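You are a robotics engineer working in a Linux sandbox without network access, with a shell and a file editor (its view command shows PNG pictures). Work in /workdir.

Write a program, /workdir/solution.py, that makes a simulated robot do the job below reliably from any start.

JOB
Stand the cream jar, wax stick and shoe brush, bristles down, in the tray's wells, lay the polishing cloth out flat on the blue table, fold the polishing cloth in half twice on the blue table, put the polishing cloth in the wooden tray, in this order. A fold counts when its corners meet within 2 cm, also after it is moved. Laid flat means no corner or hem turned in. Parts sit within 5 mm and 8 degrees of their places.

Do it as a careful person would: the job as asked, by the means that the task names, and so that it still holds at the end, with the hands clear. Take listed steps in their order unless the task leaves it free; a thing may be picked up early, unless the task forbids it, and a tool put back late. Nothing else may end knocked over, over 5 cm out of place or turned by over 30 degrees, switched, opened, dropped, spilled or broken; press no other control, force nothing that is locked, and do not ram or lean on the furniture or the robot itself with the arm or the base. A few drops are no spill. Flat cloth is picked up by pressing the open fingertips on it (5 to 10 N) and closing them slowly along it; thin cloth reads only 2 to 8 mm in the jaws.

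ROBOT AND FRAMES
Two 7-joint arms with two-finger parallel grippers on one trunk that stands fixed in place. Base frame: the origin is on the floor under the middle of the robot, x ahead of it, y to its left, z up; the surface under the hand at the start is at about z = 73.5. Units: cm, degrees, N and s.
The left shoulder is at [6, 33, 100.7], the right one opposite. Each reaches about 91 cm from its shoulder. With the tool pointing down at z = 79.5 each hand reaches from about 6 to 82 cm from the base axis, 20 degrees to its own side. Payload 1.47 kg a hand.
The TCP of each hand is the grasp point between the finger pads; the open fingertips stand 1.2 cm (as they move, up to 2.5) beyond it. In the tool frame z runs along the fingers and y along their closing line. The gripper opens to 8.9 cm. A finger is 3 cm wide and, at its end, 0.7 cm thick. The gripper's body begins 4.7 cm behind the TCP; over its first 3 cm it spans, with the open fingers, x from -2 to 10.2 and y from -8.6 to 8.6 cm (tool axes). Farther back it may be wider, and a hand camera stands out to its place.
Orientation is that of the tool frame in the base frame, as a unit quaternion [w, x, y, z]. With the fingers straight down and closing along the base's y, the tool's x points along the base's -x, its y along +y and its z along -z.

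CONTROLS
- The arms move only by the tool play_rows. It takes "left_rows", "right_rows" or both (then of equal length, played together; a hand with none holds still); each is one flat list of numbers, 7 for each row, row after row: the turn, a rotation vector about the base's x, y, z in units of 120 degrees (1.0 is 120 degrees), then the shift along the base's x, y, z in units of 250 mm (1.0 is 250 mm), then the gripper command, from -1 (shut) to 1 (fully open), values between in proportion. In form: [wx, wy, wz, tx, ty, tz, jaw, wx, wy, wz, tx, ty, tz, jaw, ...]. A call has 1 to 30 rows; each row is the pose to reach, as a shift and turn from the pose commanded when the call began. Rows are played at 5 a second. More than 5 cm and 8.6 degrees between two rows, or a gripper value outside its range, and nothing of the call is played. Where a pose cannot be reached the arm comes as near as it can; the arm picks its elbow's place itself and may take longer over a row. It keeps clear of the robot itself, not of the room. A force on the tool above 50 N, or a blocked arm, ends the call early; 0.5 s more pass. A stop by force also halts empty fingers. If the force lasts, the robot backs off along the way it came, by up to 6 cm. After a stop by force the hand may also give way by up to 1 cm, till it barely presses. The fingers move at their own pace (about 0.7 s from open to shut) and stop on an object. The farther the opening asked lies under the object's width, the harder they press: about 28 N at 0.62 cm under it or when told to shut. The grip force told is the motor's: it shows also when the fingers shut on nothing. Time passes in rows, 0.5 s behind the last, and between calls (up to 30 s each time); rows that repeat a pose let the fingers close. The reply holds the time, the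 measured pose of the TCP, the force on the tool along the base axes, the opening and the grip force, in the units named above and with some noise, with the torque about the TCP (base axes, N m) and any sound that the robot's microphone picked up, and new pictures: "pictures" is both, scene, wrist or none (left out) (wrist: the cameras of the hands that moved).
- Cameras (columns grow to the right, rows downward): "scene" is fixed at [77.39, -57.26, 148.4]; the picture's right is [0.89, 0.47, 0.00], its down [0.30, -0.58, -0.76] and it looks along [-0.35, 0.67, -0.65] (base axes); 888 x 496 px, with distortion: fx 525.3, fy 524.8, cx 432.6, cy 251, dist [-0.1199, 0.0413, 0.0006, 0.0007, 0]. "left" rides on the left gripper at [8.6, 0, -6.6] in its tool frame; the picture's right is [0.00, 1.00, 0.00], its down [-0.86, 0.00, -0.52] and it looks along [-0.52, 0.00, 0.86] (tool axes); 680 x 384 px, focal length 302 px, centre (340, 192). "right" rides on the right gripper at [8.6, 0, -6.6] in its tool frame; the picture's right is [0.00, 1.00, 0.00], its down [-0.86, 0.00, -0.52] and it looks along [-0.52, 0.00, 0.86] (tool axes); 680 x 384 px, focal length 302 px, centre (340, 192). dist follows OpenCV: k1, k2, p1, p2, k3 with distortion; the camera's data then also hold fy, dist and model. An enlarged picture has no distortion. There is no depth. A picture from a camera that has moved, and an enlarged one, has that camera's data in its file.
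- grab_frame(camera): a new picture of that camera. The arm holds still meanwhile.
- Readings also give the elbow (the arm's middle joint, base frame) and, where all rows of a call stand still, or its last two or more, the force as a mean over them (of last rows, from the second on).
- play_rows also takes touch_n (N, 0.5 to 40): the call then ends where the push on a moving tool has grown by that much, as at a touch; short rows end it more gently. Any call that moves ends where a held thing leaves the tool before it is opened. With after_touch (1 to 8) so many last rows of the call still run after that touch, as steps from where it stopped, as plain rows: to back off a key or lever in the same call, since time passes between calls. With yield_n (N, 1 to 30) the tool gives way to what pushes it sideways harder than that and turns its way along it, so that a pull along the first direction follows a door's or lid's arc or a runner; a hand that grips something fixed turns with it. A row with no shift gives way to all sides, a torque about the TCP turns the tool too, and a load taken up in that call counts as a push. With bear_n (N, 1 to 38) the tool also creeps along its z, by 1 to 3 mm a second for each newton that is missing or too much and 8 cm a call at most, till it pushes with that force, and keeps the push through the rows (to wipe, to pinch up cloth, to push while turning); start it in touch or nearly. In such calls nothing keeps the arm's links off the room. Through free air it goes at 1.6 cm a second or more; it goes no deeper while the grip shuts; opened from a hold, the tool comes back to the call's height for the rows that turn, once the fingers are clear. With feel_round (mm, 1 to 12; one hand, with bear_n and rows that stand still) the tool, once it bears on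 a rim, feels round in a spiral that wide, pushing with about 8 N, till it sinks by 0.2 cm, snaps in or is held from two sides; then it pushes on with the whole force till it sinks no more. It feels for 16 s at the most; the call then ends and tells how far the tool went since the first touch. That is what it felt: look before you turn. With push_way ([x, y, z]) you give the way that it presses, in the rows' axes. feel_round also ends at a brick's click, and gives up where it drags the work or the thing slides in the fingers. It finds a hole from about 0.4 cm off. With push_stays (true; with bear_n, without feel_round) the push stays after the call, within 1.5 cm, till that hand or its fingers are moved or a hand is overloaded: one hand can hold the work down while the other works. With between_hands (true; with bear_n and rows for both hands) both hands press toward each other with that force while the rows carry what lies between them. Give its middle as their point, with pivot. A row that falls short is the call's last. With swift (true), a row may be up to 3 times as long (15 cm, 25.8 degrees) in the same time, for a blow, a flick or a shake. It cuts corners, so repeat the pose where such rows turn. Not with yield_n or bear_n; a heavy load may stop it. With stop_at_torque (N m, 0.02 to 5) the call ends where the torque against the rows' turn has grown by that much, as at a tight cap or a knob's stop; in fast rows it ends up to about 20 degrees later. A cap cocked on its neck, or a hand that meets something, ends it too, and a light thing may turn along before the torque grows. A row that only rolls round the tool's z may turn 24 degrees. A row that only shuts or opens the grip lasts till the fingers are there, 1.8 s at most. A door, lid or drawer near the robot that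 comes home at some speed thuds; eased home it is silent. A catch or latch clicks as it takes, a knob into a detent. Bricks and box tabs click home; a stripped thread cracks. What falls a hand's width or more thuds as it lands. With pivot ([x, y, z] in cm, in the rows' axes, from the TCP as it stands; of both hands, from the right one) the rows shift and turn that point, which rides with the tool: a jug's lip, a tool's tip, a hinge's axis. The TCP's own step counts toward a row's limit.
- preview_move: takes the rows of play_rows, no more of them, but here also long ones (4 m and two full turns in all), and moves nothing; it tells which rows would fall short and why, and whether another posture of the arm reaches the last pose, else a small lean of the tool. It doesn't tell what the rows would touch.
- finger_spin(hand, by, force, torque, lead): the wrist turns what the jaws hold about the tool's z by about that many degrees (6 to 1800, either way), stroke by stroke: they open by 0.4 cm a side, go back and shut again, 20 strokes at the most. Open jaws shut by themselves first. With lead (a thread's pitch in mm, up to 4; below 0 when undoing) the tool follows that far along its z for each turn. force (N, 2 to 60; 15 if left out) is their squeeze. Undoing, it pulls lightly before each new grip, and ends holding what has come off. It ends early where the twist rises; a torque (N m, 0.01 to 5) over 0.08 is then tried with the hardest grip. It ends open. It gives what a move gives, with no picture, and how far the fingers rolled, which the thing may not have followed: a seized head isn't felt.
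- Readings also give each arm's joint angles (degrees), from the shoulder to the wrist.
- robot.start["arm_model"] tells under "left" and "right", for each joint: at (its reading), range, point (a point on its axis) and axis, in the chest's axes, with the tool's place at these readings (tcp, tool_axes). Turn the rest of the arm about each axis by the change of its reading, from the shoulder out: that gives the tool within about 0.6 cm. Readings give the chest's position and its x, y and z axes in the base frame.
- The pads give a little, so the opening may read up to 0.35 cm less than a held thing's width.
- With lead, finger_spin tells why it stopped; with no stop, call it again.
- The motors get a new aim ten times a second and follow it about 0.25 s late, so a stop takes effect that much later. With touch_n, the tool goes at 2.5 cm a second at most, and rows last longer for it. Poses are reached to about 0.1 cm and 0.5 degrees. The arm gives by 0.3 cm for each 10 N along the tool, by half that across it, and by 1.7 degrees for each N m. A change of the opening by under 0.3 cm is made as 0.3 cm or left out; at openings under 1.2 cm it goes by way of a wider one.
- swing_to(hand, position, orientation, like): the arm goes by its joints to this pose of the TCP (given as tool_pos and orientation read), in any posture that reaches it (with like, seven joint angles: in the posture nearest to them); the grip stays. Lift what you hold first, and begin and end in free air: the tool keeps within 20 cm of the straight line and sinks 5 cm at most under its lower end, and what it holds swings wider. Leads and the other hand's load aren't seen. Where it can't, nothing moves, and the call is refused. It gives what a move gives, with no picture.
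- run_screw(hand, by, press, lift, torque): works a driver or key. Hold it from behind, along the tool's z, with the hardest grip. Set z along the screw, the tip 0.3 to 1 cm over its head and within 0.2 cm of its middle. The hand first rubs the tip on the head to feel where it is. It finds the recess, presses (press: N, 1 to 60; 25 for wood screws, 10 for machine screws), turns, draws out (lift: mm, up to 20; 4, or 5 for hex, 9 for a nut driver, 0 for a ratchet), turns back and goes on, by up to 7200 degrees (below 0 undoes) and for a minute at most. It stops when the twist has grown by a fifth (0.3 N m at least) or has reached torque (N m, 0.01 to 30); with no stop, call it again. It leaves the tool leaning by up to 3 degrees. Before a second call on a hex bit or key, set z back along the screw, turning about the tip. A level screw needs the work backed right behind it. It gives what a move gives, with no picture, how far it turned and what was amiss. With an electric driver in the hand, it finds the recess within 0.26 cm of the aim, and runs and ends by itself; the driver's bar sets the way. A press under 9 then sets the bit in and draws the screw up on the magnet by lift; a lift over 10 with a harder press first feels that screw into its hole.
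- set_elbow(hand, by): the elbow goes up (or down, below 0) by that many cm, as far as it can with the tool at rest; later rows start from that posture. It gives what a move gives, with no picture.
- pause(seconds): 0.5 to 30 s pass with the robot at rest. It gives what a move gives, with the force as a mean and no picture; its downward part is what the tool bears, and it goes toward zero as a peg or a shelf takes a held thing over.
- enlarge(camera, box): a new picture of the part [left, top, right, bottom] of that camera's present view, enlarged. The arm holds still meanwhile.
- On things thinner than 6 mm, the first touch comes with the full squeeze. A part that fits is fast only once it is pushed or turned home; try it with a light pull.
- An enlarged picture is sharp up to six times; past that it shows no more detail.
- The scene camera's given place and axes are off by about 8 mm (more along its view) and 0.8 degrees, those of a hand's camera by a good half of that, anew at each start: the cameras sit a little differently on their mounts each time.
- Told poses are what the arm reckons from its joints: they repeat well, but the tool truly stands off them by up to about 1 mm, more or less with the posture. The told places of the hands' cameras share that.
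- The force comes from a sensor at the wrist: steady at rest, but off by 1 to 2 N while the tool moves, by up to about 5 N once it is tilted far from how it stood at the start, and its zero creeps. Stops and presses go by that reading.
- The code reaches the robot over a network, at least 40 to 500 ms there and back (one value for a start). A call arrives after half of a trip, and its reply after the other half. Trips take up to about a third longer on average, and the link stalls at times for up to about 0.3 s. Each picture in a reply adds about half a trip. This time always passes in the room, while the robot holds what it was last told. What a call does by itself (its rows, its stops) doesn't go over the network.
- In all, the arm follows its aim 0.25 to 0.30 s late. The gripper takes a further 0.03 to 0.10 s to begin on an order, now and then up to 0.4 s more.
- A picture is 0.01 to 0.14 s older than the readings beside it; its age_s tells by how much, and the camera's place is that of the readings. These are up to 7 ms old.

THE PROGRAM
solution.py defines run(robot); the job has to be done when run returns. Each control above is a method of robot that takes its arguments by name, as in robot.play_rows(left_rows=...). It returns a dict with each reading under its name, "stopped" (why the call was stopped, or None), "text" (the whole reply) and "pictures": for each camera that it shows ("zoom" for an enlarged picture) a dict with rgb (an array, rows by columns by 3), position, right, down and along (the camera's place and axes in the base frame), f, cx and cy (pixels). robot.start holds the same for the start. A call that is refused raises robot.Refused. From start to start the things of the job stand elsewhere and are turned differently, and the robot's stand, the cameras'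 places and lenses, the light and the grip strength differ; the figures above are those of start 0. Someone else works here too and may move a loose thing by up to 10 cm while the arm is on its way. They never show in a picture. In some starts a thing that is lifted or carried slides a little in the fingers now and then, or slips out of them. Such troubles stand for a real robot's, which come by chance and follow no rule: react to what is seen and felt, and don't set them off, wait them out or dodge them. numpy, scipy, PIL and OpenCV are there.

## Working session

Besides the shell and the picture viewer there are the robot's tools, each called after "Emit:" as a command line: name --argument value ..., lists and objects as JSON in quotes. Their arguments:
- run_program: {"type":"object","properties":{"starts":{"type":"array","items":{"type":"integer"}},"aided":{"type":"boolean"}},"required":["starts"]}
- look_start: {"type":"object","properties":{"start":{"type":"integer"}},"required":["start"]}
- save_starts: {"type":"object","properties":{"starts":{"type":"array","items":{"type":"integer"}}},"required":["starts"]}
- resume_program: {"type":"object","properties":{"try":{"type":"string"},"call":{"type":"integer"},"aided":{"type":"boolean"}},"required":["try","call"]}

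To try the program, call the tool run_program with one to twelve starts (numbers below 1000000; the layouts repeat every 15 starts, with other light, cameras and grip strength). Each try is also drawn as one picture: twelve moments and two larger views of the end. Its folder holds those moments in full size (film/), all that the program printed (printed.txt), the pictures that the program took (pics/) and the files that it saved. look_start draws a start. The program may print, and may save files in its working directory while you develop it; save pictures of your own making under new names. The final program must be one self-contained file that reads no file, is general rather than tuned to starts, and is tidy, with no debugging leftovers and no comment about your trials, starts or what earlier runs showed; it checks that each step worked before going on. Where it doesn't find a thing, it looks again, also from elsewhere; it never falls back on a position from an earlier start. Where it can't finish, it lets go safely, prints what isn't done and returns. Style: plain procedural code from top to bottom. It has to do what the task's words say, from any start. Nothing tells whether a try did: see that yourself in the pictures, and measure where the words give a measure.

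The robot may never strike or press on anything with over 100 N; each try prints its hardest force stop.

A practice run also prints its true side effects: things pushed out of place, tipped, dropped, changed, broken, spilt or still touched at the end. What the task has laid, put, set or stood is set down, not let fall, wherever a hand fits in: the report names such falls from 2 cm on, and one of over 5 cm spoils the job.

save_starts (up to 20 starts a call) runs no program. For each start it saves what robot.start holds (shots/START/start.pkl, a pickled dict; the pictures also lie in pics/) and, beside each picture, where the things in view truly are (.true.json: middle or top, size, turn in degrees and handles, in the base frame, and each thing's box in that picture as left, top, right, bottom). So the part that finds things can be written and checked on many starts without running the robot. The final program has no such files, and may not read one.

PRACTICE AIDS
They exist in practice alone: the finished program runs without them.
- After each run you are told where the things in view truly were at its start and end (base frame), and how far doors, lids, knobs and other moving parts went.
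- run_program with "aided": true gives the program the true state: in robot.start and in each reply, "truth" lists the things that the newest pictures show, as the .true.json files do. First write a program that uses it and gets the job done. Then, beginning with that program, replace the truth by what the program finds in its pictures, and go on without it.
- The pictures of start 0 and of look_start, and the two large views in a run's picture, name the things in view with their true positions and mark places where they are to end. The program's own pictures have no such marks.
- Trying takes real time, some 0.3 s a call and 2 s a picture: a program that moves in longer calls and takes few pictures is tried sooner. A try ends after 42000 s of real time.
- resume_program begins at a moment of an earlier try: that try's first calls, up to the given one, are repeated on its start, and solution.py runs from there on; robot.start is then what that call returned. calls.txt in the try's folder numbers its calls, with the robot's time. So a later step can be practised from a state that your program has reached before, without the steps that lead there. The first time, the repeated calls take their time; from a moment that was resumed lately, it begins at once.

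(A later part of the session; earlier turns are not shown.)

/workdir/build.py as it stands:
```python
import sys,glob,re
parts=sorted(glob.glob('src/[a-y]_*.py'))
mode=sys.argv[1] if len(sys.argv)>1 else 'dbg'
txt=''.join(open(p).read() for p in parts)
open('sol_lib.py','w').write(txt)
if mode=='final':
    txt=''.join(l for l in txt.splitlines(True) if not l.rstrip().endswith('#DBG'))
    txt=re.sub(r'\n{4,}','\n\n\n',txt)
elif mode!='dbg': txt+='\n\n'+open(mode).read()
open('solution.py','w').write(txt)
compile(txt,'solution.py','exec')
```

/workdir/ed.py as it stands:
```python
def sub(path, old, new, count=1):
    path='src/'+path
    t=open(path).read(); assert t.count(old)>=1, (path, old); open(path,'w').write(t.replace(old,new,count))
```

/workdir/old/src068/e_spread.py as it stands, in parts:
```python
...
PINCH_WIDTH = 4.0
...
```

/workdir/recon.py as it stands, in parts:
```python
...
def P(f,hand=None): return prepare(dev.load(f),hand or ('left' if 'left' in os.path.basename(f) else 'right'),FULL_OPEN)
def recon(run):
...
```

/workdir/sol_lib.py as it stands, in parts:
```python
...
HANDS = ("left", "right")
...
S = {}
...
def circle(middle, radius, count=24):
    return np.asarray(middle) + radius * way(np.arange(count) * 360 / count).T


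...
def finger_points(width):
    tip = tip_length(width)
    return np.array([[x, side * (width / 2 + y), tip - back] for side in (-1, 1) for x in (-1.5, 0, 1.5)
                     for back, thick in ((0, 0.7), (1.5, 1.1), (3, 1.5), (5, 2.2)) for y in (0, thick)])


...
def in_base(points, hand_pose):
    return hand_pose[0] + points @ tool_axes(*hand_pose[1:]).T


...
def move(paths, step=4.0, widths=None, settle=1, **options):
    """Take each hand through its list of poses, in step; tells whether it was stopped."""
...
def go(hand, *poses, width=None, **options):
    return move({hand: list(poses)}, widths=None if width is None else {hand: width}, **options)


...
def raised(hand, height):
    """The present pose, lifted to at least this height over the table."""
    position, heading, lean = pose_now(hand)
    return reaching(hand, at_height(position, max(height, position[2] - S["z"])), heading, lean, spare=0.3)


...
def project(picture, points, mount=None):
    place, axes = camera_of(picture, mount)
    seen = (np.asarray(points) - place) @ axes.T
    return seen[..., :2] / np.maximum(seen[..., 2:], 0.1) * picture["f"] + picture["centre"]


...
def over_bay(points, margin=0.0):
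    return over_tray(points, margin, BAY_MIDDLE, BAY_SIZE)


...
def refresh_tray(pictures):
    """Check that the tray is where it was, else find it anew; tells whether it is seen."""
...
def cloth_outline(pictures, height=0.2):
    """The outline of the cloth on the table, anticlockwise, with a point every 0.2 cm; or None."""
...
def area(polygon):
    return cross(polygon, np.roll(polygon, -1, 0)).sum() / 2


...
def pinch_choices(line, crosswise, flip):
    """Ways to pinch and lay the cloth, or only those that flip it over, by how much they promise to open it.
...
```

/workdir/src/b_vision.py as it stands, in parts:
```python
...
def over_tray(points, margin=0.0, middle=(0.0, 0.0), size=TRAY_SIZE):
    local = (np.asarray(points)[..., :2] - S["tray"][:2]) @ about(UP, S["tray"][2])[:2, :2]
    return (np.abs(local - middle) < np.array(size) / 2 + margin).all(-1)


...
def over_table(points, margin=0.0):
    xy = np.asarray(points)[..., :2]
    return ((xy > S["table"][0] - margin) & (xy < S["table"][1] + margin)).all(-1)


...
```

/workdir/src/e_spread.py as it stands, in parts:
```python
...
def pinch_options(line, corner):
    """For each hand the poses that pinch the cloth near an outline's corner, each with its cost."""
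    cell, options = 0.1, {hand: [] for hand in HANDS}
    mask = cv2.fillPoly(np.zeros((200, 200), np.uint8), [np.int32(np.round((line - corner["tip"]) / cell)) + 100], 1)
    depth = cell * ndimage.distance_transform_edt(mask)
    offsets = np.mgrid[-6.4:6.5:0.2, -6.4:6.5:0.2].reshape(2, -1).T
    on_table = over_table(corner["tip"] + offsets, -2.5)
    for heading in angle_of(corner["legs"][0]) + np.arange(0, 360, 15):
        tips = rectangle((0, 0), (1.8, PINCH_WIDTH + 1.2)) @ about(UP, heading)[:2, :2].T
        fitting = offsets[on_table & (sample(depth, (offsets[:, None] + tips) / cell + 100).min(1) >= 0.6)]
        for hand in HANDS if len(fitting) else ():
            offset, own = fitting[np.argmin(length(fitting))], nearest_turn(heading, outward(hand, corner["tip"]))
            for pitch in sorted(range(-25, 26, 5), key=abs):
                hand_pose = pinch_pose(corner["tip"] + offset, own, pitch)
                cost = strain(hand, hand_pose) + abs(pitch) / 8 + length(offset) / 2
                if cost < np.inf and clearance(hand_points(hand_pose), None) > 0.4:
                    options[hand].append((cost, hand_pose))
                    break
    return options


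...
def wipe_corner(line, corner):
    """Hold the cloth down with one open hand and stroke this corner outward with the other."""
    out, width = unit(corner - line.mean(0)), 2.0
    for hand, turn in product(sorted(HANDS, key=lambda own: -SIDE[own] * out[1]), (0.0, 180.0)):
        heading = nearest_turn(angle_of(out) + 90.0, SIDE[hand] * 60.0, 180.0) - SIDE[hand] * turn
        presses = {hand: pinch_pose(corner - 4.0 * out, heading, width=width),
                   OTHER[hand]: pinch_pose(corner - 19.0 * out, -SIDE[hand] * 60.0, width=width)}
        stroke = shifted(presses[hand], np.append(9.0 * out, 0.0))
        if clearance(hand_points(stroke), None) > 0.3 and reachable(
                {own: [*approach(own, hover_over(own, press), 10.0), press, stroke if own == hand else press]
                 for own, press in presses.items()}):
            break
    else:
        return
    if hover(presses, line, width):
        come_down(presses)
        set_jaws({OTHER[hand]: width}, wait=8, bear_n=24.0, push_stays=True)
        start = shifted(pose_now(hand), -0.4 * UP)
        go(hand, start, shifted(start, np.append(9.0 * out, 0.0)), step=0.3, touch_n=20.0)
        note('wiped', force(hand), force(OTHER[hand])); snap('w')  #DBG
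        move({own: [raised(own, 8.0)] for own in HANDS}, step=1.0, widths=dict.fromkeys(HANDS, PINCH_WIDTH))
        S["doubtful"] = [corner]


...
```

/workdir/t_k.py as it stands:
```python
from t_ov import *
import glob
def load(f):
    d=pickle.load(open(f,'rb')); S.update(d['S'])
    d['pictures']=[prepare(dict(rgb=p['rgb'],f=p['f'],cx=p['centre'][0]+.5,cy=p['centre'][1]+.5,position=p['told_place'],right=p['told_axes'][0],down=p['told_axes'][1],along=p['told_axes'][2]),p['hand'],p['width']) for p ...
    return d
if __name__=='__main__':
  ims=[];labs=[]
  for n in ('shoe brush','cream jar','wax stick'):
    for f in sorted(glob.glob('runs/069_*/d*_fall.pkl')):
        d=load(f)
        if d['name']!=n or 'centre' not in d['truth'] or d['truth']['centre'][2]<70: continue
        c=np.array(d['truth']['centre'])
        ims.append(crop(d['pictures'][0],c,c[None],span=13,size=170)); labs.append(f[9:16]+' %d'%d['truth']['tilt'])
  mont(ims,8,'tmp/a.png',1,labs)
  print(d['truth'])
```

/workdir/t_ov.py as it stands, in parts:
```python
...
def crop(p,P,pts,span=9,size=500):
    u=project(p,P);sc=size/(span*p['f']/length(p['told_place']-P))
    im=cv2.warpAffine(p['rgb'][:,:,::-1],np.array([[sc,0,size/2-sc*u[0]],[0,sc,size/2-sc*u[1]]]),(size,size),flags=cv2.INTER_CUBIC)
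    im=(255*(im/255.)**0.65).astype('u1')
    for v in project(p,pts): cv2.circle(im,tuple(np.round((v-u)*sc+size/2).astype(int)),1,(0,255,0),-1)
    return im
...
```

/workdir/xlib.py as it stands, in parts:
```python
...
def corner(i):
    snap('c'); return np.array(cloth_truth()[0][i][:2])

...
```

View /workdir/tmp/a.png

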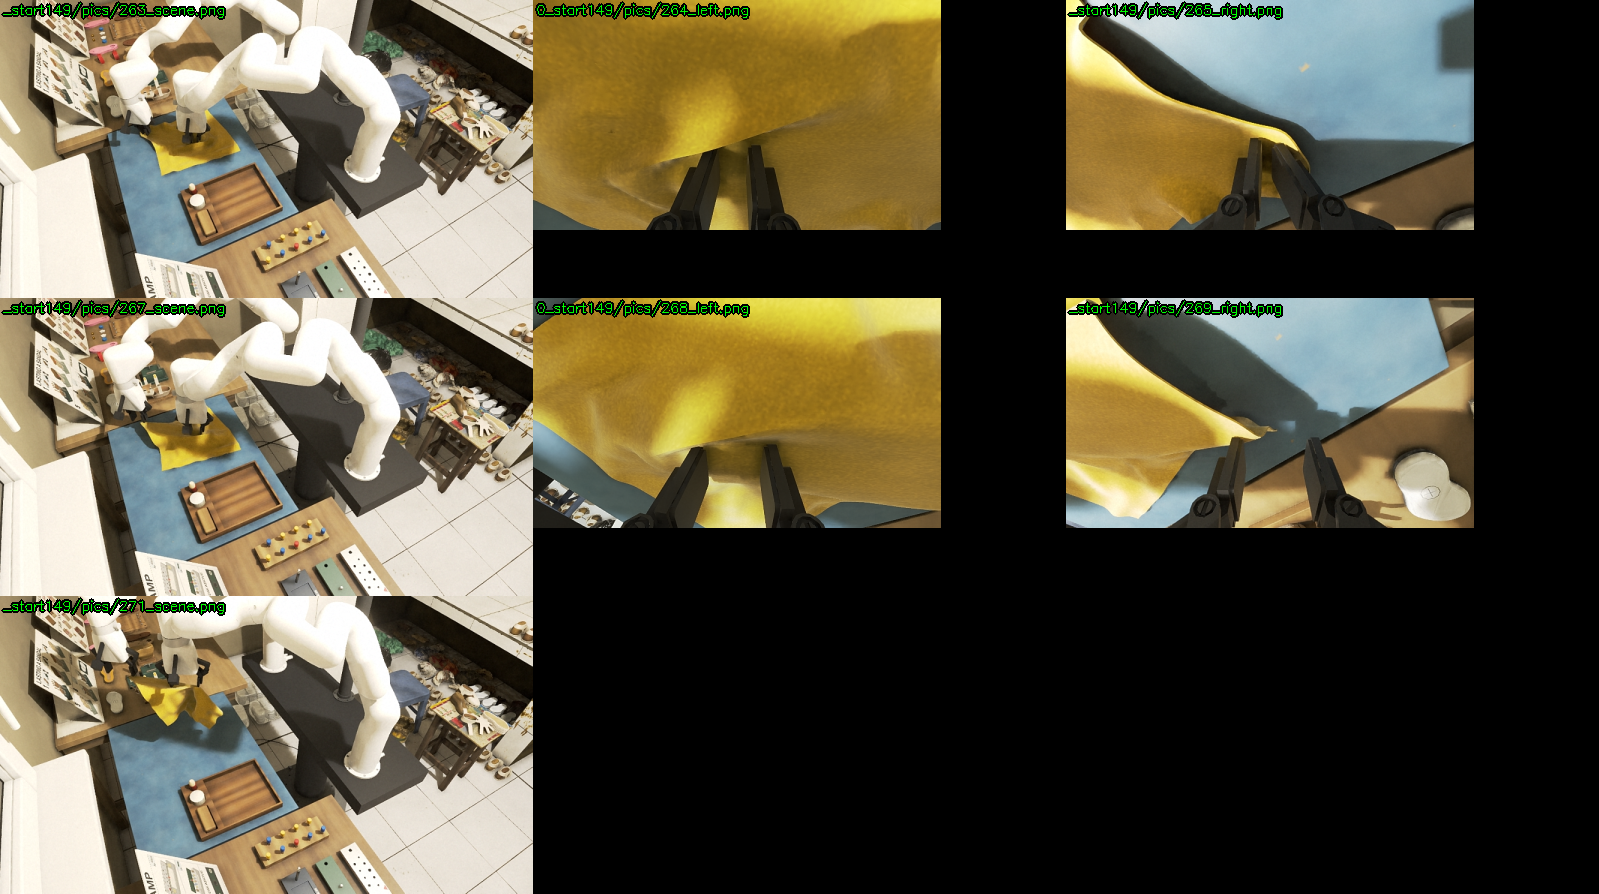

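```bash
cd /workdir && python3 -c "
from PIL import Image
d='runs/100_start149/pics/'
a=Image.open(d+'271_scene.png').crop((130,40,430,260)).resize((900,660),Image.LANCZOS)
b=Image.open(d+'264_left.png'); c=Image.open(d+'268_left.png')
o=Image.new('RGB',(1580,768)); o.paste(a,(0,0)); o.paste(b,(900,0)); o.paste(c,(900,384)); o.save('tmp/a.png')"; grep -l "wiped" runs/*/log.txt 2>/dev/null | wc -l; grep -h "wiped" runs/*/log.txt | tail -30
```

```text
30
[1364/4989 #597] wiped [ 5.5  6.5 11.1] [-3.   1.9 22.9]
[1558/5902 #684] wiped [ 3.4 -4.4  8.8] [-4.4 -0.5 22.9]
[362/592 #153] wiped [ 5.  -4.5  9.9] [-4.7 -1.8 24.1]
[529/1007 #220] wiped [ 4.6  5.8 10.6] [-2.4  2.2 23.6]
[540/1301 #231] wiped [ 6.2 -6.5 12. ] [-3.  -0.4 22.7]
[1004/2743 #451] wiped [-9.6 -9.  10.3] [ 3.   4.6 22.9]
[352/603 #155] wiped [ 4.2 -3.3  8. ] [-4.1 -3.1 24.7]
[906/2517 #402] wiped [-7.4  8.  12. ] [ 0.6 -1.  22.5]
[1559/5947 #693] wiped [ 2.6 -3.8  9.5] [-3.2 -1.9 23.5]
[478/1371 #212] wiped [ 3.6 -2.3  9.3] [-4.9 -1.9 23.1]
[797/2374 #365] wiped [-5.5  6.3 10.5] [ 0.6  0.2 23.2]
[1037/3165 #479] wiped [ 7.   7.2 -1.1] [ -9.8 -10.5  21.7]
[1183/3571 #547] wiped [-4.7 -3.9  7.4] [-1.8 -0.5 23.3]
[1532/4660 #705] wiped [-3.  -3.8  8. ] [-0.6 -0.2 23.1]
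[1678/5113 #772] wiped [ 2.9  3.  10.1] [-4.   0.  24.2]
[1081/3411 #488] wiped [ 4.6  5.4 10.8] [-4.2  2.9 24. ]
[1375/4298 #619] wiped [-4.9  4.6  9. ] [-1.2  1.4 22.2]
[1694/5364 #761] wiped [-15.9 -19.1   9.4] [10.2 12.1 22.8]
[2329/7576 #1051] wiped [-3.1  3.2  7.2] [-1.3  1.1 24. ]
[598/2093 #264] wiped [ 3.8 -4.7  7.4] [-5.4 -1.5 23.4]
[452/1010 #175] wiped [ 4.4  5.8 10.6] [-3.2  2.5 22.6]
[495/1456 #221] wiped [-4.6  5.3 10.2] [-0.3  1.1 22.6]
[655/1970 #289] wiped [4.2 4.4 9.2] [-2.6  2.7 23.9]
[733/2296 #252] wiped [-3.6  3.9  7.6] [-1.8  2.2 23.2]
[402/1069 #158] wiped [-5.6 -5.7  9.1] [ 0.2  0.9 23.2]
[988/3176 #386] wiped [ 6.   5.1 10.3] [-3.2  2.4 23.6]
[496/1463 #192] wiped [-11.6 -11.3   9.8] [ 4.6  5.4 23.3]
[622/1833 #241] wiped [ 3.6 -4.2  7.8] [-5.5 -2.8 24.8]
[397/1236 #181] wiped [ 8.5 -9.4  6.2] [-7.2  3.3 23. ]
[348/892 #153] wiped [9.2 7.6 9.9] [-6.6 -3.1 22.8]
```

View /workdir/tmp/a.png

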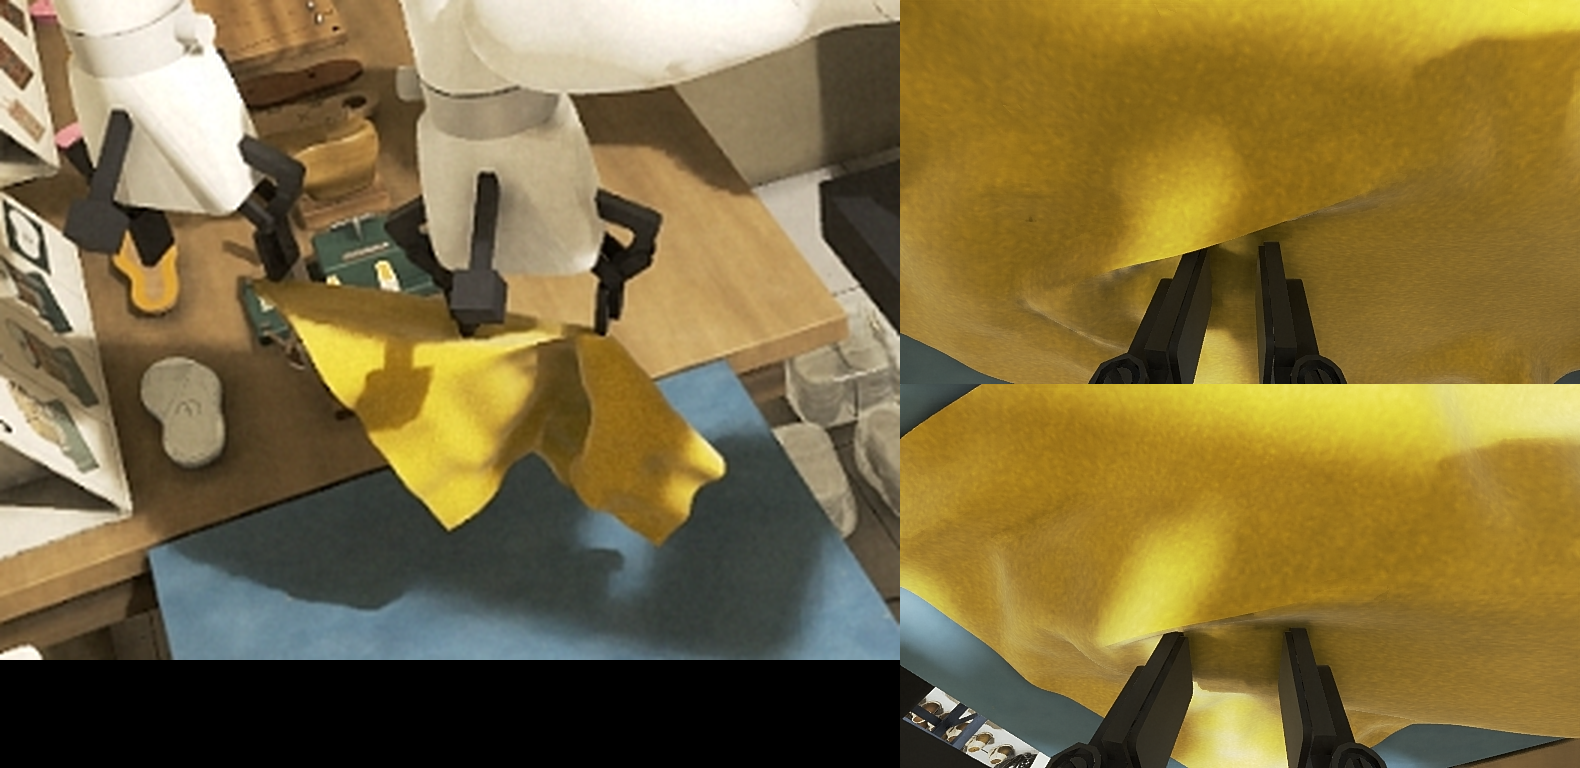

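```bash
cd /workdir && cat > solution.py <<'EOF'
import numpy as np
def show(tag, r):
    print(tag, r['t'], *[(np.round(r[h+'_tool_pos'],1).tolist(), np.round(r[h+'_ft_force'],1).tolist(), r[h+'_grip_width']) for h in ('left','right')])
def snap(robot, tag):
    r = robot.grab_frame(camera='scene')
    for t in r.get('truth', []):
        if t['name']=='polishing cloth': print(tag, t.get('own_corners'), t.get('top_z'))
def run(robot):
    show('start', robot.start); print(robot.start['stopped'])
    j = 2*2/8.89-1
    rows = [v for k in (1,2,3,4,5,6,7,8,9,10,10) for v in (0,0,0,0,0,k*0.95/25,j)]
    r = robot.play_rows(right_rows=rows, pictures='none'); show('up', r)
    snap(robot,'a')
    r = robot.play_rows(left_rows=rows, pictures='none'); show('up', r)
    snap(robot,'b')
    rows = [v for k in (4,8,12,16,20,20) for v in (0,0,0,0,0,k/25,1)]
    r = robot.play_rows(left_rows=rows, right_rows=rows, pictures='none'); show('up', r)
    snap(robot,'c')
EOF
```

```text
(no output)
```

Emit:
resume_program --try "099_start149" --call 218 --aided true

```text
start 149: the program ran to its end; ended at 506 s after 6 calls; force stops 0; side effects: none; picture: runs/101_start149/film.png
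truly, at the start (base frame, cm): shoe brush middle [73.4, 25.8, 75.2], turned -177.0 degrees; cream jar middle [74.3, 32.4, 75.5], turned 174.0 degrees; wax stick middle [66.2, -4.9, 76.4], turned 50.0 degrees; polishing cloth middle [75.0, 0.0, 75.8], its own corners [[72.2, 10.0, 73.6], [72.5, -1.1, 73.6], [84.3, -7.2, 75.3], [70.6, 2.5, 73.7]], 17% lying open; blue table top [59.0, 5.5, 73.5], turned 0.0 degrees; wooden tray top [48.5, 25.0, 74.1], turned -90.0 degrees; ninth strap end middle [58.6, -33.8, 82.3], turned to 125.0 degrees (shut 0.0, open 125.0); guide plate middle [29.0, 64.5, 75.3], turned -90.0 degrees; top plate middle [37.2, 64.5, 75.8], turned -90.0 degrees; medium punch middle [33.2, 49.0, 76.5], turned -90.0 degrees; eighth strap end middle [58.6, -40.2, 82.3], turned to 125.0 degrees (shut 0.0, open 125.0); medium punch middle [37.6, 49.0, 76.5], turned -90.0 degrees; small punch middle [35.4, 45.0, 76.5], turned -90.0 degrees; moulded upper middle [61.2, -37.1, 78.1], turned 0.0 degrees; large punch middle [42.0, 49.0, 76.5], turned -90.0 degrees; small punch middle [39.8, 45.0, 76.5], turned -90.0 degrees
truly, at the end (base frame, cm): shoe brush middle [61.9, 29.8, 75.8], turned -90.0 degrees; cream jar middle [61.8, 21.9, 76.1], turned 173.0 degrees; wax stick middle [61.7, 17.1, 77.0], turned -40.0 degrees; polishing cloth middle [53.8, -6.6, 74.1], its own corners [[69.1, 3.7, 73.6], [39.8, 6.6, 73.7], [42.2, -22.6, 73.6], [66.6, -11.0, 76.0]], 76% lying open; blue table top [59.0, 5.5, 73.5], turned 0.0 degrees; wooden tray top [48.5, 25.0, 74.1], turned -90.0 degrees; fourth strap end middle [68.9, -36.2, 82.2], turned to 125.0 degrees (shut 0.0, open 125.0); fifth strap end middle [67.5, -38.8, 82.2], turned to 125.0 degrees (shut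 0.0, open 125.0); sixth strap end middle [65.4, -40.2, 82.2], turned to 125.0 degrees (shut 0.0, open 125.0); seventh strap end middle [62.9, -40.6, 82.2], turned to 125.0 degrees (shut 0.0, open 125.0); eighth strap end middle [58.6, -40.2, 82.3], turned to 125.0 degrees (shut 0.0, open 125.0); moulded upper middle [61.2, -37.1, 78.1], turned 0.0 degrees; toe rest middle [60.3, -37.0, 75.3], turned 0.0 degrees; filled outsole middle [78.0, -41.0, 74.2], turned -90.0 degrees; wooden tray middle [52.0, 25.0, 74.8], turned -90.0 degrees
truly, parts that move: ninth strap end turns from 0 (shut) to 125 (open) degrees: 125 at the start, 125 to 125 on the way, 125 at the end; eighth strap end turns from 0 (shut) to 125 (open) degrees: 125 at the start, 125 to 125 on the way, 125 at the end; seventh strap end turns from 0 (shut) to 125 (open) degrees: 125 at the start, 125 to 125 on the way, 125 at the end; fifth strap end turns from 0 (shut) to 125 (open) degrees: 125 at the start, 125 to 125 on the way, 125 at the end; sixth strap end turns from 0 (shut) to 125 (open) degrees: 125 at the start, 125 to 125 on the way, 125 at the end; fourth strap end turns from 0 (shut) to 125 (open) degrees: 125 at the start, 125 to 125 on the way, 125 at the end
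start 497.5 ([53.2, -6.3, 76.1], [5.5, -4.3, 22.7], 2.16) ([69.7, -19.5, 76.2], [-11.3, 8.6, 8.3], 2.16)
None
up 500.6 ([53.2, -6.4, 76.1], [3.8, -2.5, 25.4], 2.09) ([70.2, -20.6, 85.4], [0.2, -0.2, -0.3], 2.0)
a [[69.5, 3.5, 73.6], [40.2, 6.1, 73.7], [42.9, -23.2, 73.6], [57.6, -10.2, 75.8]] 77.7
up 502.9 ([52.3, -5.6, 78.5], [0.7, -0.1, -0.2], 1.96) ([70.2, -20.6, 85.4], [0.6, 0.1, 0.1], 2.0)
b [[69.1, 3.7, 73.6], [39.8, 6.6, 73.7], [42.2, -22.6, 73.6], [66.6, -11.0, 76.0]] 77.2
up 505.7 ([52.3, -5.5, 98.5], [0.4, -0.1, 0.3], 8.87) ([70.2, -20.6, 105.4], [0.4, -0.3, -0.4], 8.87)
c [[69.1, 3.7, 73.6], [39.8, 6.6, 73.7], [42.2, -22.6, 73.6], [66.6, -11.0, 76.0]] 77.2
```

```bash
cd /workdir && cp solution.py tmp/probe2.py && python3 build.py final && md5sum solution.py
```

```text
de5af9f5db7dc55f03ba83871792cbbd  solution.py
```

```bash
cd /workdir && cat recon.py; sed -n 250,397p src/c_items.py; grep -n "def refresh_tray" -A22 src/b_vision.py
```

```text
from t_k import *
import os
L.note=lambda *a:None
L.zooms=lambda l:None
def pics_of(run): return sorted(glob.glob(f'runs/{run}/pics/*.png'),key=lambda f:int(os.path.basename(f).split('_')[0]))
def P(f,hand=None): return prepare(dev.load(f),hand or ('left' if 'left' in os.path.basename(f) else 'right'),FULL_OPEN)
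def recon(run):
    sf=f'runs/{run}/state.pkl'
    if os.path.exists(sf): S.update(pickle.load(open(sf,'rb'))); return
    S.update(z=73.5,table=None,mount=dict.fromkeys(HANDS,np.zeros(6)),width=dict.fromkeys(HANDS,FULL_OPEN),done=3,drawn=0,carried={},misses=[],slide={},doubtful=[],alarm=np.zeros(2))
    fs=pics_of(run)[3:10]
    pictures=[P(f) for f in fs[:2]]
    S['cast']={p['hand']:measure_cast(p) for p in pictures}
    S['table']=measure_table(pictures); over=P(fs[2]); S['tray']=search_tray(pictures)
    for hand,own in (('left',fs[3:5]),('right',fs[5:7])):
        pictures+=[P(f) for f in own]
        calibrate_camera(hand,[p for p in pictures if p['hand']==hand])
    S["tray"], quality = fit_tray(pictures, fit_tray(pictures[:2], S["tray"], reaches=(10, 6, 4, 2))[0], calibrate=True)
    S["table"] = measure_table(pictures[:2])
    S["edge"] = edge_near(over, S["table"][0][0], np.arange(-20.0, 5.0, 0.5),reaches=(60,18,5))
    S['stood']=list(THINGS); S['frames']={n:well_frame(n) for n in THINGS}
    print(run,S['tray'],quality,S['edge'])
    pickle.dump(dict(S),open(sf,'wb'))
if __name__=='__main__':
    import sys
    for r in sorted(glob.glob('runs/%s_*'%sys.argv[1])): recon(r[5:])
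    Gives the hand, the thing's frame, the grasp and whether that suits the well; or None.
    """
    for _ in range(3):
        plan, planned = plan_grasp(name, frame, pictures), frame
        if plan is None:
            S["misses"].append(frame[0])
            return None
        hand, grasp, width, direct = plan
        fingers = in_base(finger_points(width), grasp_pose(name, frame, *grasp))
        note('crowded', in_cloth(fingers, pictures).mean())  #DBG
        if in_cloth(fingers, pictures).mean() > 0.1 + 0.2 * S["drawn"]:
            draw_cloth_away(pictures)
            return None
        park(OTHER[hand])
        for above in (4.0, -1.0):
            over = shifted(grasp_pose(name, frame, *grasp), (THINGS[name]["height"] + above + 2 * is_tipped(frame)) * UP)
            if above > 0:
                travel({hand: reaching(hand, *over, spare=0.3)}, {hand: width})
            else:
                go(hand, over, step=2.0, settle=2)
            frame, picture = look_closely(hand, name, frame)
            if frame is None:
                return None
            if length(frame[0] - planned[0]) > 1.5:
                pictures = [*pictures, picture]
                break
        else:
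            return hand, frame, grasp, direct
    return None


def grip_thing(hand, name, frame, grasp):
    """Lower the hand and shut it on the thing; gives the hold, or None."""
    target = grasp_pose(name, frame, *grasp)
    go(hand, shifted(target, (tcp(hand)[2] - target[0][2] - 0.5) * UP), target, step=0.5, touch_n=6.0)
    if tcp(hand)[2] > target[0][2] + 0.5:
        return None
    set_jaws({hand: girth(name, frame, target[1]) / way(grasp[2])[0] - 1.0}, rows=5, wait=3)
    note('gripped', opening(hand), S["now"][hand + "_grip_force"], force(hand))  #DBG
    if not holds(hand):
        return None
    if not is_plain(name, frame, target[1], grasp[2]):
        return hold_of(frame, pose_now(hand))
    gripped = frame_of(squared(name, hold_of(frame, pose_now(hand))), pose_now(hand))
    seen, quality = fit_thing(name, [take_picture(hand)], gripped, np.append(way(target[1]), 0.0), slack=0.4)
    note('hold', seen[0] - gripped[0], quality, middle_of(name, seen), tr(name, 'centre'), tr(name, 'tilt'))  #DBG
    return hold_of(seen if quality > 0.45 else gripped, pose_now(hand))


def holds(hand):
    """Whether the jaws, told to shut to a centimetre under the thing's width, stand at that width."""
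    return 0.5 < opening(hand) - S["width"][hand] < 1.35


def carry(hand, name, hold, target, pictures):
    """Lift the thing just over what is in its way and bring the hand to the target; tells whether it came along."""
    body = placed(np.vstack([part * [share, 1, 1] for part in THINGS[name]["parts"] for share in (1.0, 0.6, 0.2)]), hold)
    ends = [pose_now(hand), target]
    lows = [in_base(body, end)[:, 2].min() - S["z"] for end in ends]
    for height in np.arange(TRAY_HEIGHT + 1.2, 11.0):
        over = [reaching(hand, *shifted(end, max(0.0, height - low) * UP), spare=0.3) for end, low in zip(ends, lows)]
        swept = np.vstack([in_base(body, [a + (b - a) * share for a, b in zip(*over)])
                           for share in np.linspace(0, 1, 20)])
        if clearance(swept, name) > 1.0 and not in_cloth(swept[::3] - UP, pictures).any():
            break
    note('carry at', height)  #DBG
    return not (go(hand, over[0], step=1.5, settle=0) or not holds(hand)
                or go(hand, over[1], target, step=2.5, settle=2) or not holds(hand))


def lower_into(hand, target, depth):
    """Lower the thing from this depth over the target, feeling round for the well; tells whether it is in."""
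    for offset in [np.zeros(2), *circle((0, 0), 0.25, 6)]:
        aim = shifted(target, np.append(offset, 0.0))
        go(hand, shifted(aim, depth * UP), step=1.0)
        go(hand, shifted(aim, -0.3 * UP), step=0.25, touch_n=3.0)
        note('lower', offset, tcp(hand)[2] - target[0][2], force(hand), S["now"][hand + "_torque"], opening(hand))  #DBG
        if tcp(hand)[2] - target[0][2] < 1.0:
            return True
        go(hand, shifted(pose_now(hand), 0.5 * UP), step=1.0, settle=0)
    return False


def put_in_well(hand, name, hold, pictures):
    """Carry the held thing to its well, see where that now is and lower it in; tells whether it went in."""
    rim = TRAY_HEIGHT - TRAY_FLOOR
    for _ in range(3):
        _, turn = best_turn(hand, name, hold, well_frame(name))
        target = pose_for(hand, hold, well_frame(name), turn)
        if not carry(hand, name, hold, shifted(target, (rim + 1.5) * UP), pictures):
            return False
        picture = take_picture(hand)
        held = placed(np.vstack(THINGS[name]["parts"]), frame_of(hold, pose_now(hand)))
        picture["clear"] &= ~hull_mask(picture, held, 10)
        refresh_tray([picture])
        aim = pose_for(hand, hold, well_frame(name), turn)
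        if length(aim[0] - target[0]) < 1.5:
            return lower_into(hand, aim, rim + 0.5)
    return False


def put_on_table(hand, name, hold, pictures):
    """Set the held thing down where it can be taken with a better grasp."""
    if carry(hand, name, hold, shifted(table_pose(hand, name, hold)[1], 2.0 * UP), pictures):
        touch_down(hand, 2.6)


def let_go(hand):
    set_jaws({hand: min(max(opening(hand), S["width"][hand] + 1.0) + 1.4, FULL_OPEN)}, rows=3)
    go(hand, raised(hand, 13.0), step=1.5)


def stands_in_well(name, picture, felt):
    """Whether the picture shows the thing in its well; it has to be plainer if the thing was not felt to go in."""
    frame, quality = fit_resting(name, [picture], well_frame(name), [0.4], hidden=TRAY_HEIGHT - TRAY_FLOOR)
    note('in well', name, frame[0] - well_frame(name)[0], quality, tr(name, 'centre'), tr(name, 'tilt'))  #DBG
    return quality > (0.3 if felt or name == "wax stick" else 0.57) and length(frame[0] - well_frame(name)[0]) < 0.5


def stand_in_well(name):
    """Find the thing, carry it to its well and check that it stands there.

    One that slipped out over its well counts only if it seems to be in there and is seen nowhere else.
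    """
    seems_in = False
    for attempt in range(16):
        pictures = look_down(attempt)
        refresh_tray(pictures)
        if seems_in and search_thing(name, pictures, least=0.6) is None:
            return True
        frames = {other: well_frame(other) if other in S["stood"] else search_thing(other, pictures) for other in THINGS}
        S["frames"] = {other: frame for other, frame in frames.items() if frame is not None}
        S["spot"] = free_spot(pictures, (52.0, lane() + 10.0), 7.0)
        near = frames[name] and close_in(name, frames[name], pictures)
        if not near:
            continue
        hand, frame, grasp, direct = near
        hold = grip_thing(hand, name, frame, grasp)
        felt = hold and direct and put_in_well(hand, name, hold, pictures) and holds(hand)
        if hold and holds(hand) and not felt:
            put_on_table(hand, name, hold, pictures)
        S["carried"][name] = np.linspace(frame[0], tcp(hand), 20)[:, :2]
        over_well = length((tcp(hand) - well_frame(name)[0])[:2]) < 3.0
        let_go(hand)
        seems_in = over_well and stands_in_well(name, take_picture(hand), felt)
        if seems_in and felt:
            return True
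    return False
```

```bash
cd /workdir && sed -n 1,93p src/c_items.py; cat build.py
```

```text
# ---------------------------------------------------------------- getting to know the place

def look_down(attempt=0):
    """Pictures of the whole table from above, one from each hand; each attempt looks from elsewhere."""
    x, y, height = [(62.0, 0.0, 42.0), (54.0, 6.0, 42.0), (65.0, 10.0, 34.0), (47.0, -5.0, 42.0)][attempt % 4]
    move({hand: [raised(hand, 18.0), reaching(hand, *view_pose((x, y + SIDE[hand] * 20.0), height))] for hand in HANDS},
         step=4.8, widths=dict.fromkeys(HANDS, FULL_OPEN), settle=2)
    for hand in HANDS:
        unwind(hand)
    return [take_picture(hand) for hand in HANDS]


def free_spot(pictures, near, radius):
    """The spot closest to this one with so much bare blue table all round it, or with the most that there is."""
    grid = map_points(*S["table"], 0.5, 0.0)
    blue = np.any([sample(colours(picture)["blue"], project(picture, grid)) > 0.5 for picture in pictures], 0)
    room = 0.5 * ndimage.distance_transform_edt(np.pad(ndimage.median_filter(blue, 3), 1))[1:-1, 1:-1]
    spots = grid[room >= min(radius, room.max())][:, :2]
    return spots[np.argmin(length(spots - near))]


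def lane():
    """The y of the middle of the free table beside the tray."""
    (_, right), (_, left) = S["table"]
    sides = on_tray(rectangle((0, 0), TRAY_SIZE))[:, 1]
    return (right + sides.min()) / 2 if sides.min() - right > left - sides.max() else (left + sides.max()) / 2


def feel_table(spot):
    """Measure the table's height by touching it."""
    travel({"right": pose(at_height(spot, 6.0), 0.0)})
    if touch_down("right", 8.0):
        S["now"] = S["robot"].pause(seconds=0.5)
        S["z"] = tcp("right")[2] - tip_length(FULL_OPEN) - 0.03 * max(force("right")[2], 0.0)
    note('table z', S["z"], force("right"))  #DBG


def survey(attempt):
    """Find the table and the tray, and see how the cameras sit on the hands; tells whether that worked."""
    S["mount"] = dict.fromkeys(HANDS, np.zeros(6))
    move({hand: [raised(hand, 30.0), pose(at_height((46.0, SIDE[hand] * 25.0), 33.0), 0.0)] for hand in HANDS},
         step=4.8, settle=0)
    pictures = look_down(attempt)
    S["cast"] = {picture["hand"]: measure_cast(picture) for picture in pictures}
    S["table"] = measure_table(pictures)
    if S["table"] is None:
        return False
    feel_table(free_spot(pictures, (45.0, -20.0), 7.0))
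    travel({"right": pose(at_height((S["table"][0][0] + 0.5, -12.0), 14.0), -90.0)})
    over_edge = take_picture("right")
    S["tray"] = search_tray(pictures)
    for hand, views in (("left", [((2, -2), 18.5, -90, 10), ((1, -2), 11.0, 0, 15)]),
                        ("right", [((2, -10), 20.0, 90, 31), ((-2, -7), 11.5, 40, 20)])):
        park(OTHER[hand])
        for offset, height, heading, pitch in views:
            travel({hand: reaching(hand, at_height(S["tray"][:2] + offset, height), heading, pitch * way(heading))})
            pictures.append(take_picture(hand))
        calibrate_camera(hand, [picture for picture in pictures if picture["hand"] == hand])
    S["tray"], quality = fit_tray(pictures, fit_tray(pictures[:2], S["tray"], reaches=(10, 6, 4, 2))[0], calibrate=True)
    S["table"] = measure_table(pictures[:2])
    S["edge"] = edge_near(over_edge, S["table"][0][0], np.arange(-20.0, 5.0, 0.5), reaches=(60, 18, 5))
    note('survey', S["tray"], quality, S["mount"], S["table"].ravel(), S["cast"])  #DBG
    return quality > 0.3 and S["edge"] is not None


def refresh_tray(pictures):
    """Check that the tray is where it was, else find it anew; tells whether it is seen."""
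    tray, quality = fit_tray(pictures, S["tray"])
    note('tray', tray, quality)  #DBG
    if quality < 0.6:
        anew = fit_tray(pictures, search_tray(pictures), reaches=(10, 6, 4, 2.5, 2))
        tray, quality = max((tray, quality), anew, key=lambda fit: fit[1])
        note('tray anew', tray, quality)  #DBG
    if quality >= 0.45:
        S["tray"] = tray
    return quality >= 0.45


# ---------------------------------------------------------------- room among the things

def gap_to(name, frame, points):
    """The distance of each point from a thing; below zero inside it."""
    thing = THINGS[name]
    local = np.abs((points - middle_of(name, frame)) @ frame[1])
    if name == "shoe brush":
        beyond = local - np.array([thing["span"], thing["width"], thing["height"]]) / 2
    else:
        beyond = np.c_[length(local[:, :2]) - thing["width"] / 2, local[:, 2] - thing["height"] / 2]
    return length(np.maximum(beyond, 0)) + np.minimum(beyond.max(1), 0)


import sys,glob,re
parts=sorted(glob.glob('src/[a-y]_*.py'))
mode=sys.argv[1] if len(sys.argv)>1 else 'dbg'
txt=''.join(open(p).read() for p in parts)
open('sol_lib.py','w').write(txt)
if mode=='final':
    txt=''.join(l for l in txt.splitlines(True) if not l.rstrip().endswith('#DBG'))
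    txt=re.sub(r'\n{4,}','\n\n\n',txt)
elif mode!='dbg': txt+='\n\n'+open(mode).read()
open('solution.py','w').write(txt)
compile(txt,'solution.py','exec')
```

```bash
cd /workdir && cat > t_149.py <<'EOF'
from recon import *
import time
run='099_start149'; recon(run)
d=f'runs/{run}/pics/'
ps=[P(d+'269_left.png'),P(d+'270_right.png')]
print(S['tray']); refresh_tray(ps); print(S['tray'])
l0=cloth_outline([P(d+'265_left.png'),P(d+'266_right.png')])
line=cloth_outline(ps,1.0 if l0 is None or over_bay(l0.mean(0)) else 0.2)
print(area(line),line.min(0),line.max(0))
S['doubtful']=[np.array([67,-18.])]
t=time.time(); ch=pinch_choices(line,0.0,False); print(time.time()-t,len(ch))
for g,st in ch[:5]: print({h:(o[0].round(1),round(o[1]),o[2].round()) for h,o in g.items()},st[0])
ims=[]
for p in ps:
    im=np.ascontiguousarray(np.clip(p['rgb'],0,255).astype(np.uint8))
    im=cv2.resize(im,None,fx=2,fy=2)
    for u in project(p,np.c_[line,np.full(len(line),S['z']+1)]): cv2.circle(im,tuple(np.int32(u*2).tolist()),1,(255,0,0),-1)
    for k,(g,st) in enumerate(ch[:1]):
        for h,o in g.items():
            pts=in_base(finger_points(4.0),o); pts=pts[pts[:,2]<S['z']+0.9]
            for u in project(p,pts): cv2.circle(im,tuple(np.int32(u*2).tolist()),3,(0,255,0) if h=='left' else (0,0,255),-1)
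    ims.append(im[:,280:1080])
cv2.imwrite('tmp/a.png',np.hstack(ims)[...,::-1])
EOF
python3 t_149.py
```

```text
099_start149 [52.02 24.99  0.01] 0.9381818181818182 34.02111693534046
[52.02 24.99  0.01]
[52.05 24.98 -0.04]
285.7082581778195 [36.94 11.21] [56.79 34.4 ]
0.67826247215271 12
{'left': (array([42.5, 30.2, 75.9]), 24, array([0., 0.])), 'right': (array([49.8, 15.3, 75.9]), 23, array([0., 0.]))} (10.0, 0.0, 33.0)
{'left': (array([41.9, 29.8, 75.9]), 9, array([0., 0.])), 'right': (array([49.8, 15.3, 75.9]), 23, array([0., 0.]))} (10.0, 0.0, 33.0)
{'left': (array([49.8, 15.3, 75.9]), 23, array([0., 0.]))} (12.0, -6.0, 39.0)
{'right': (array([49.8, 15.3, 75.9]), 23, array([0., 0.]))} (12.0, -6.0, 39.0)
{'left': (array([54.3, 25.5, 75.9]), 6, array([0., 0.]))} (12.0, -6.0, 39.0)
```

View /workdir/tmp/a.png

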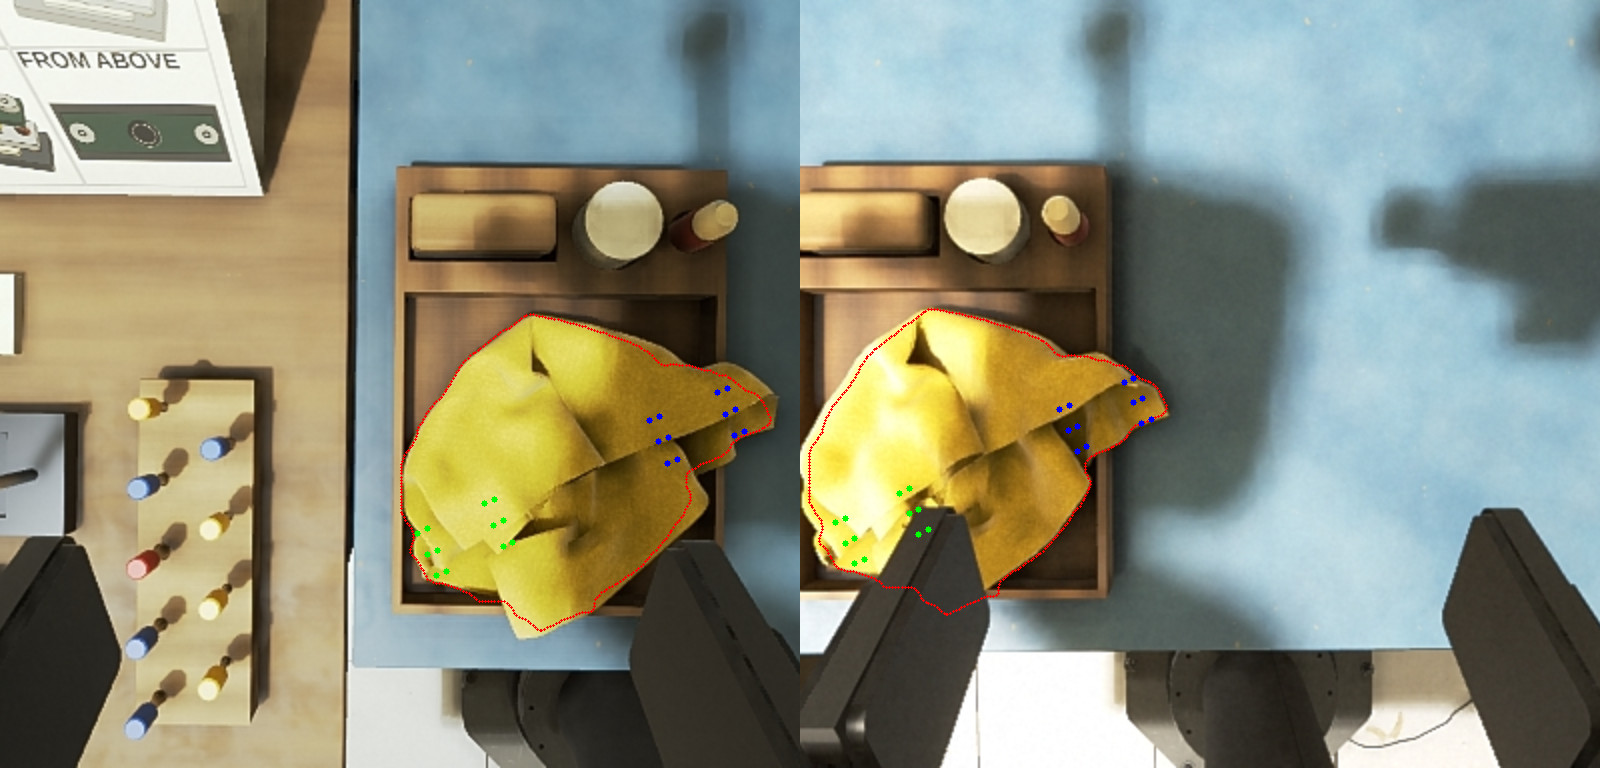

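```bash
cd /workdir && cat > tmp/e.py <<'EOF'
from ed import sub
sub('e_spread.py','''    on_table = over_table(corner["tip"] + offsets, -2.5)
''','''    spots = corner["tip"] + offsets
    off_rims = over_table(spots, -2.5) & (over_bay(spots, -2.2) | ~over_tray(spots, 2.2))
''')
sub('e_spread.py','''fitting = offsets[on_table & (sample''','''fitting = offsets[off_rims & (sample''')
sub('e_spread.py','''        move({own: [raised(own, 8.0)] for own in HANDS}, step=1.0, widths=dict.fromkeys(HANDS, PINCH_WIDTH))
''','''        for own in presses:
            go(own, raised(own, 12.0), step=1.0, settle=0)
''')
sub('e_spread.py','''"""Hold the cloth down with one open hand and stroke this corner outward with the other."""''','''"""Stroke this corner outward with one open hand; the other holds the cloth down till the first is off it."""''')
EOF
PYTHONPATH=. python3 tmp/e.py && python3 build.py final && python3 t_149.py && grep -n "def fit_resting" -A30 src/b_vision.py && grep -n "def search_thing" -A40 src/b_vision.py
```

```text
[52.02 24.99  0.01]
[52.05 24.98 -0.04]
285.7082581778195 [36.94 11.21] [56.79 34.4 ]
0.5172128677368164 10
{'left': (array([54.3, 25.5, 75.9]), 6, array([0., 0.]))} (12.0, -6.0, 39.0)
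{'left': (array([43.1, 31.4, 75.9]), -81, array([ 0., -0.]))} (12.0, -6.0, 39.0)
{'left': (array([41.5, 25.6, 75.9]), -6, array([ 0., -0.]))} (12.0, -6.0, 39.0)
{'right': (array([41.5, 25.6, 75.9]), -6, array([ 0., -0.]))} (12.0, -6.0, 39.0)
{'left': (array([46.2, 18.3, 75.9]), 77, array([0., 0.]))} (12.0, -6.0, 39.0)
360:def fit_resting(name, pictures, frame, slacks=(0.3, 0.9), hidden=0.0):
361-    """Slide and turn the thing on what it rests on till its outline fits; also tells how well."""
362-    turns = [UP] * (name == "shoe brush" or tilt_of(frame) > 5) + [frame[1][:, 0]] * (5 < tilt_of(frame) < 75)
363-    return max((fit_thing(name, pictures, frame, np.eye(3)[:2], turns, slack, hidden) for slack in slacks),
364-               key=lambda fit: fit[1])
365-
366-
367-def over_tray(points, margin=0.0, middle=(0.0, 0.0), size=TRAY_SIZE):
368-    local = (np.asarray(points)[..., :2] - S["tray"][:2]) @ about(UP, S["tray"][2])[:2, :2]
369-    return (np.abs(local - middle) < np.array(size) / 2 + margin).all(-1)
370-
371-
372-def over_bay(points, margin=0.0):
373-    return over_tray(points, margin, BAY_MIDDLE, BAY_SIZE)
374-
375-
376-def over_table(points, margin=0.0):
377-    xy = np.asarray(points)[..., :2]
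378-    return ((xy > S["table"][0] - margin) & (xy < S["table"][1] + margin)).all(-1)
379-
380-
381-def ground(points):
382-    """The height over the table of the top on which a thing rests at these points."""
383-    return np.where(over_bay(points), TRAY_FLOOR, TRAY_HEIGHT * over_tray(points, 0.5))
384-
385-
386-def red_spots(picture, height):
387-    """Where the largest red patches over the table are, if they lie at this height."""
388-    _, _, stats, middles = cv2.connectedComponentsWithStats(colours(picture)["red"].astype(np.uint8))
389-    spots = [on_level(picture, middles[i], height) for i in np.argsort(-stats[1:, 4]) + 1 if stats[i, 4] >= 8]
390-    return [spot for spot in spots if over_table(spot, np.array([0, 4]))][:6]
465:def search_thing(name, pictures, least=0.25):
466-    """The frame of the thing where these pictures show it best and where it is likely to be; or None."""
467-    found, fallen = [], name in S["carried"]
468-    for picture in pictures:
469-        for guess in fallen_guesses(name, picture) if fallen else standing_guesses(name, picture, 0.0):
470-            frame, quality = fit_resting(name, [picture], guess)
471-            if fallen and name == "shoe brush":
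472-                frame, quality = fit_resting(name, [picture], rolled_as_seen(name, picture, frame), [0.3])
473-            others = [other for other in pictures if other is not picture and in_view(other, middle_of(name, frame))]
474-            if others and quality > 0.3:
475-                quality = 0.6 * quality + 0.4 * fit_resting(name, others, frame, [0.5])[1]
476-            found += [(frame, quality * likelihood(name, frame[0]))] if quality > least else []
477-    note('search', name, *[(middle_of(name, f), round(tilt_of(f)), round(angle_of(f[1][:, 2])), round(float(q), 2)) for f, q in sorted(found, key=lambda f: -f[1])[:4]])  #DBG
478-    return max(found, key=lambda fit: fit[1], default=[None])[0]
```

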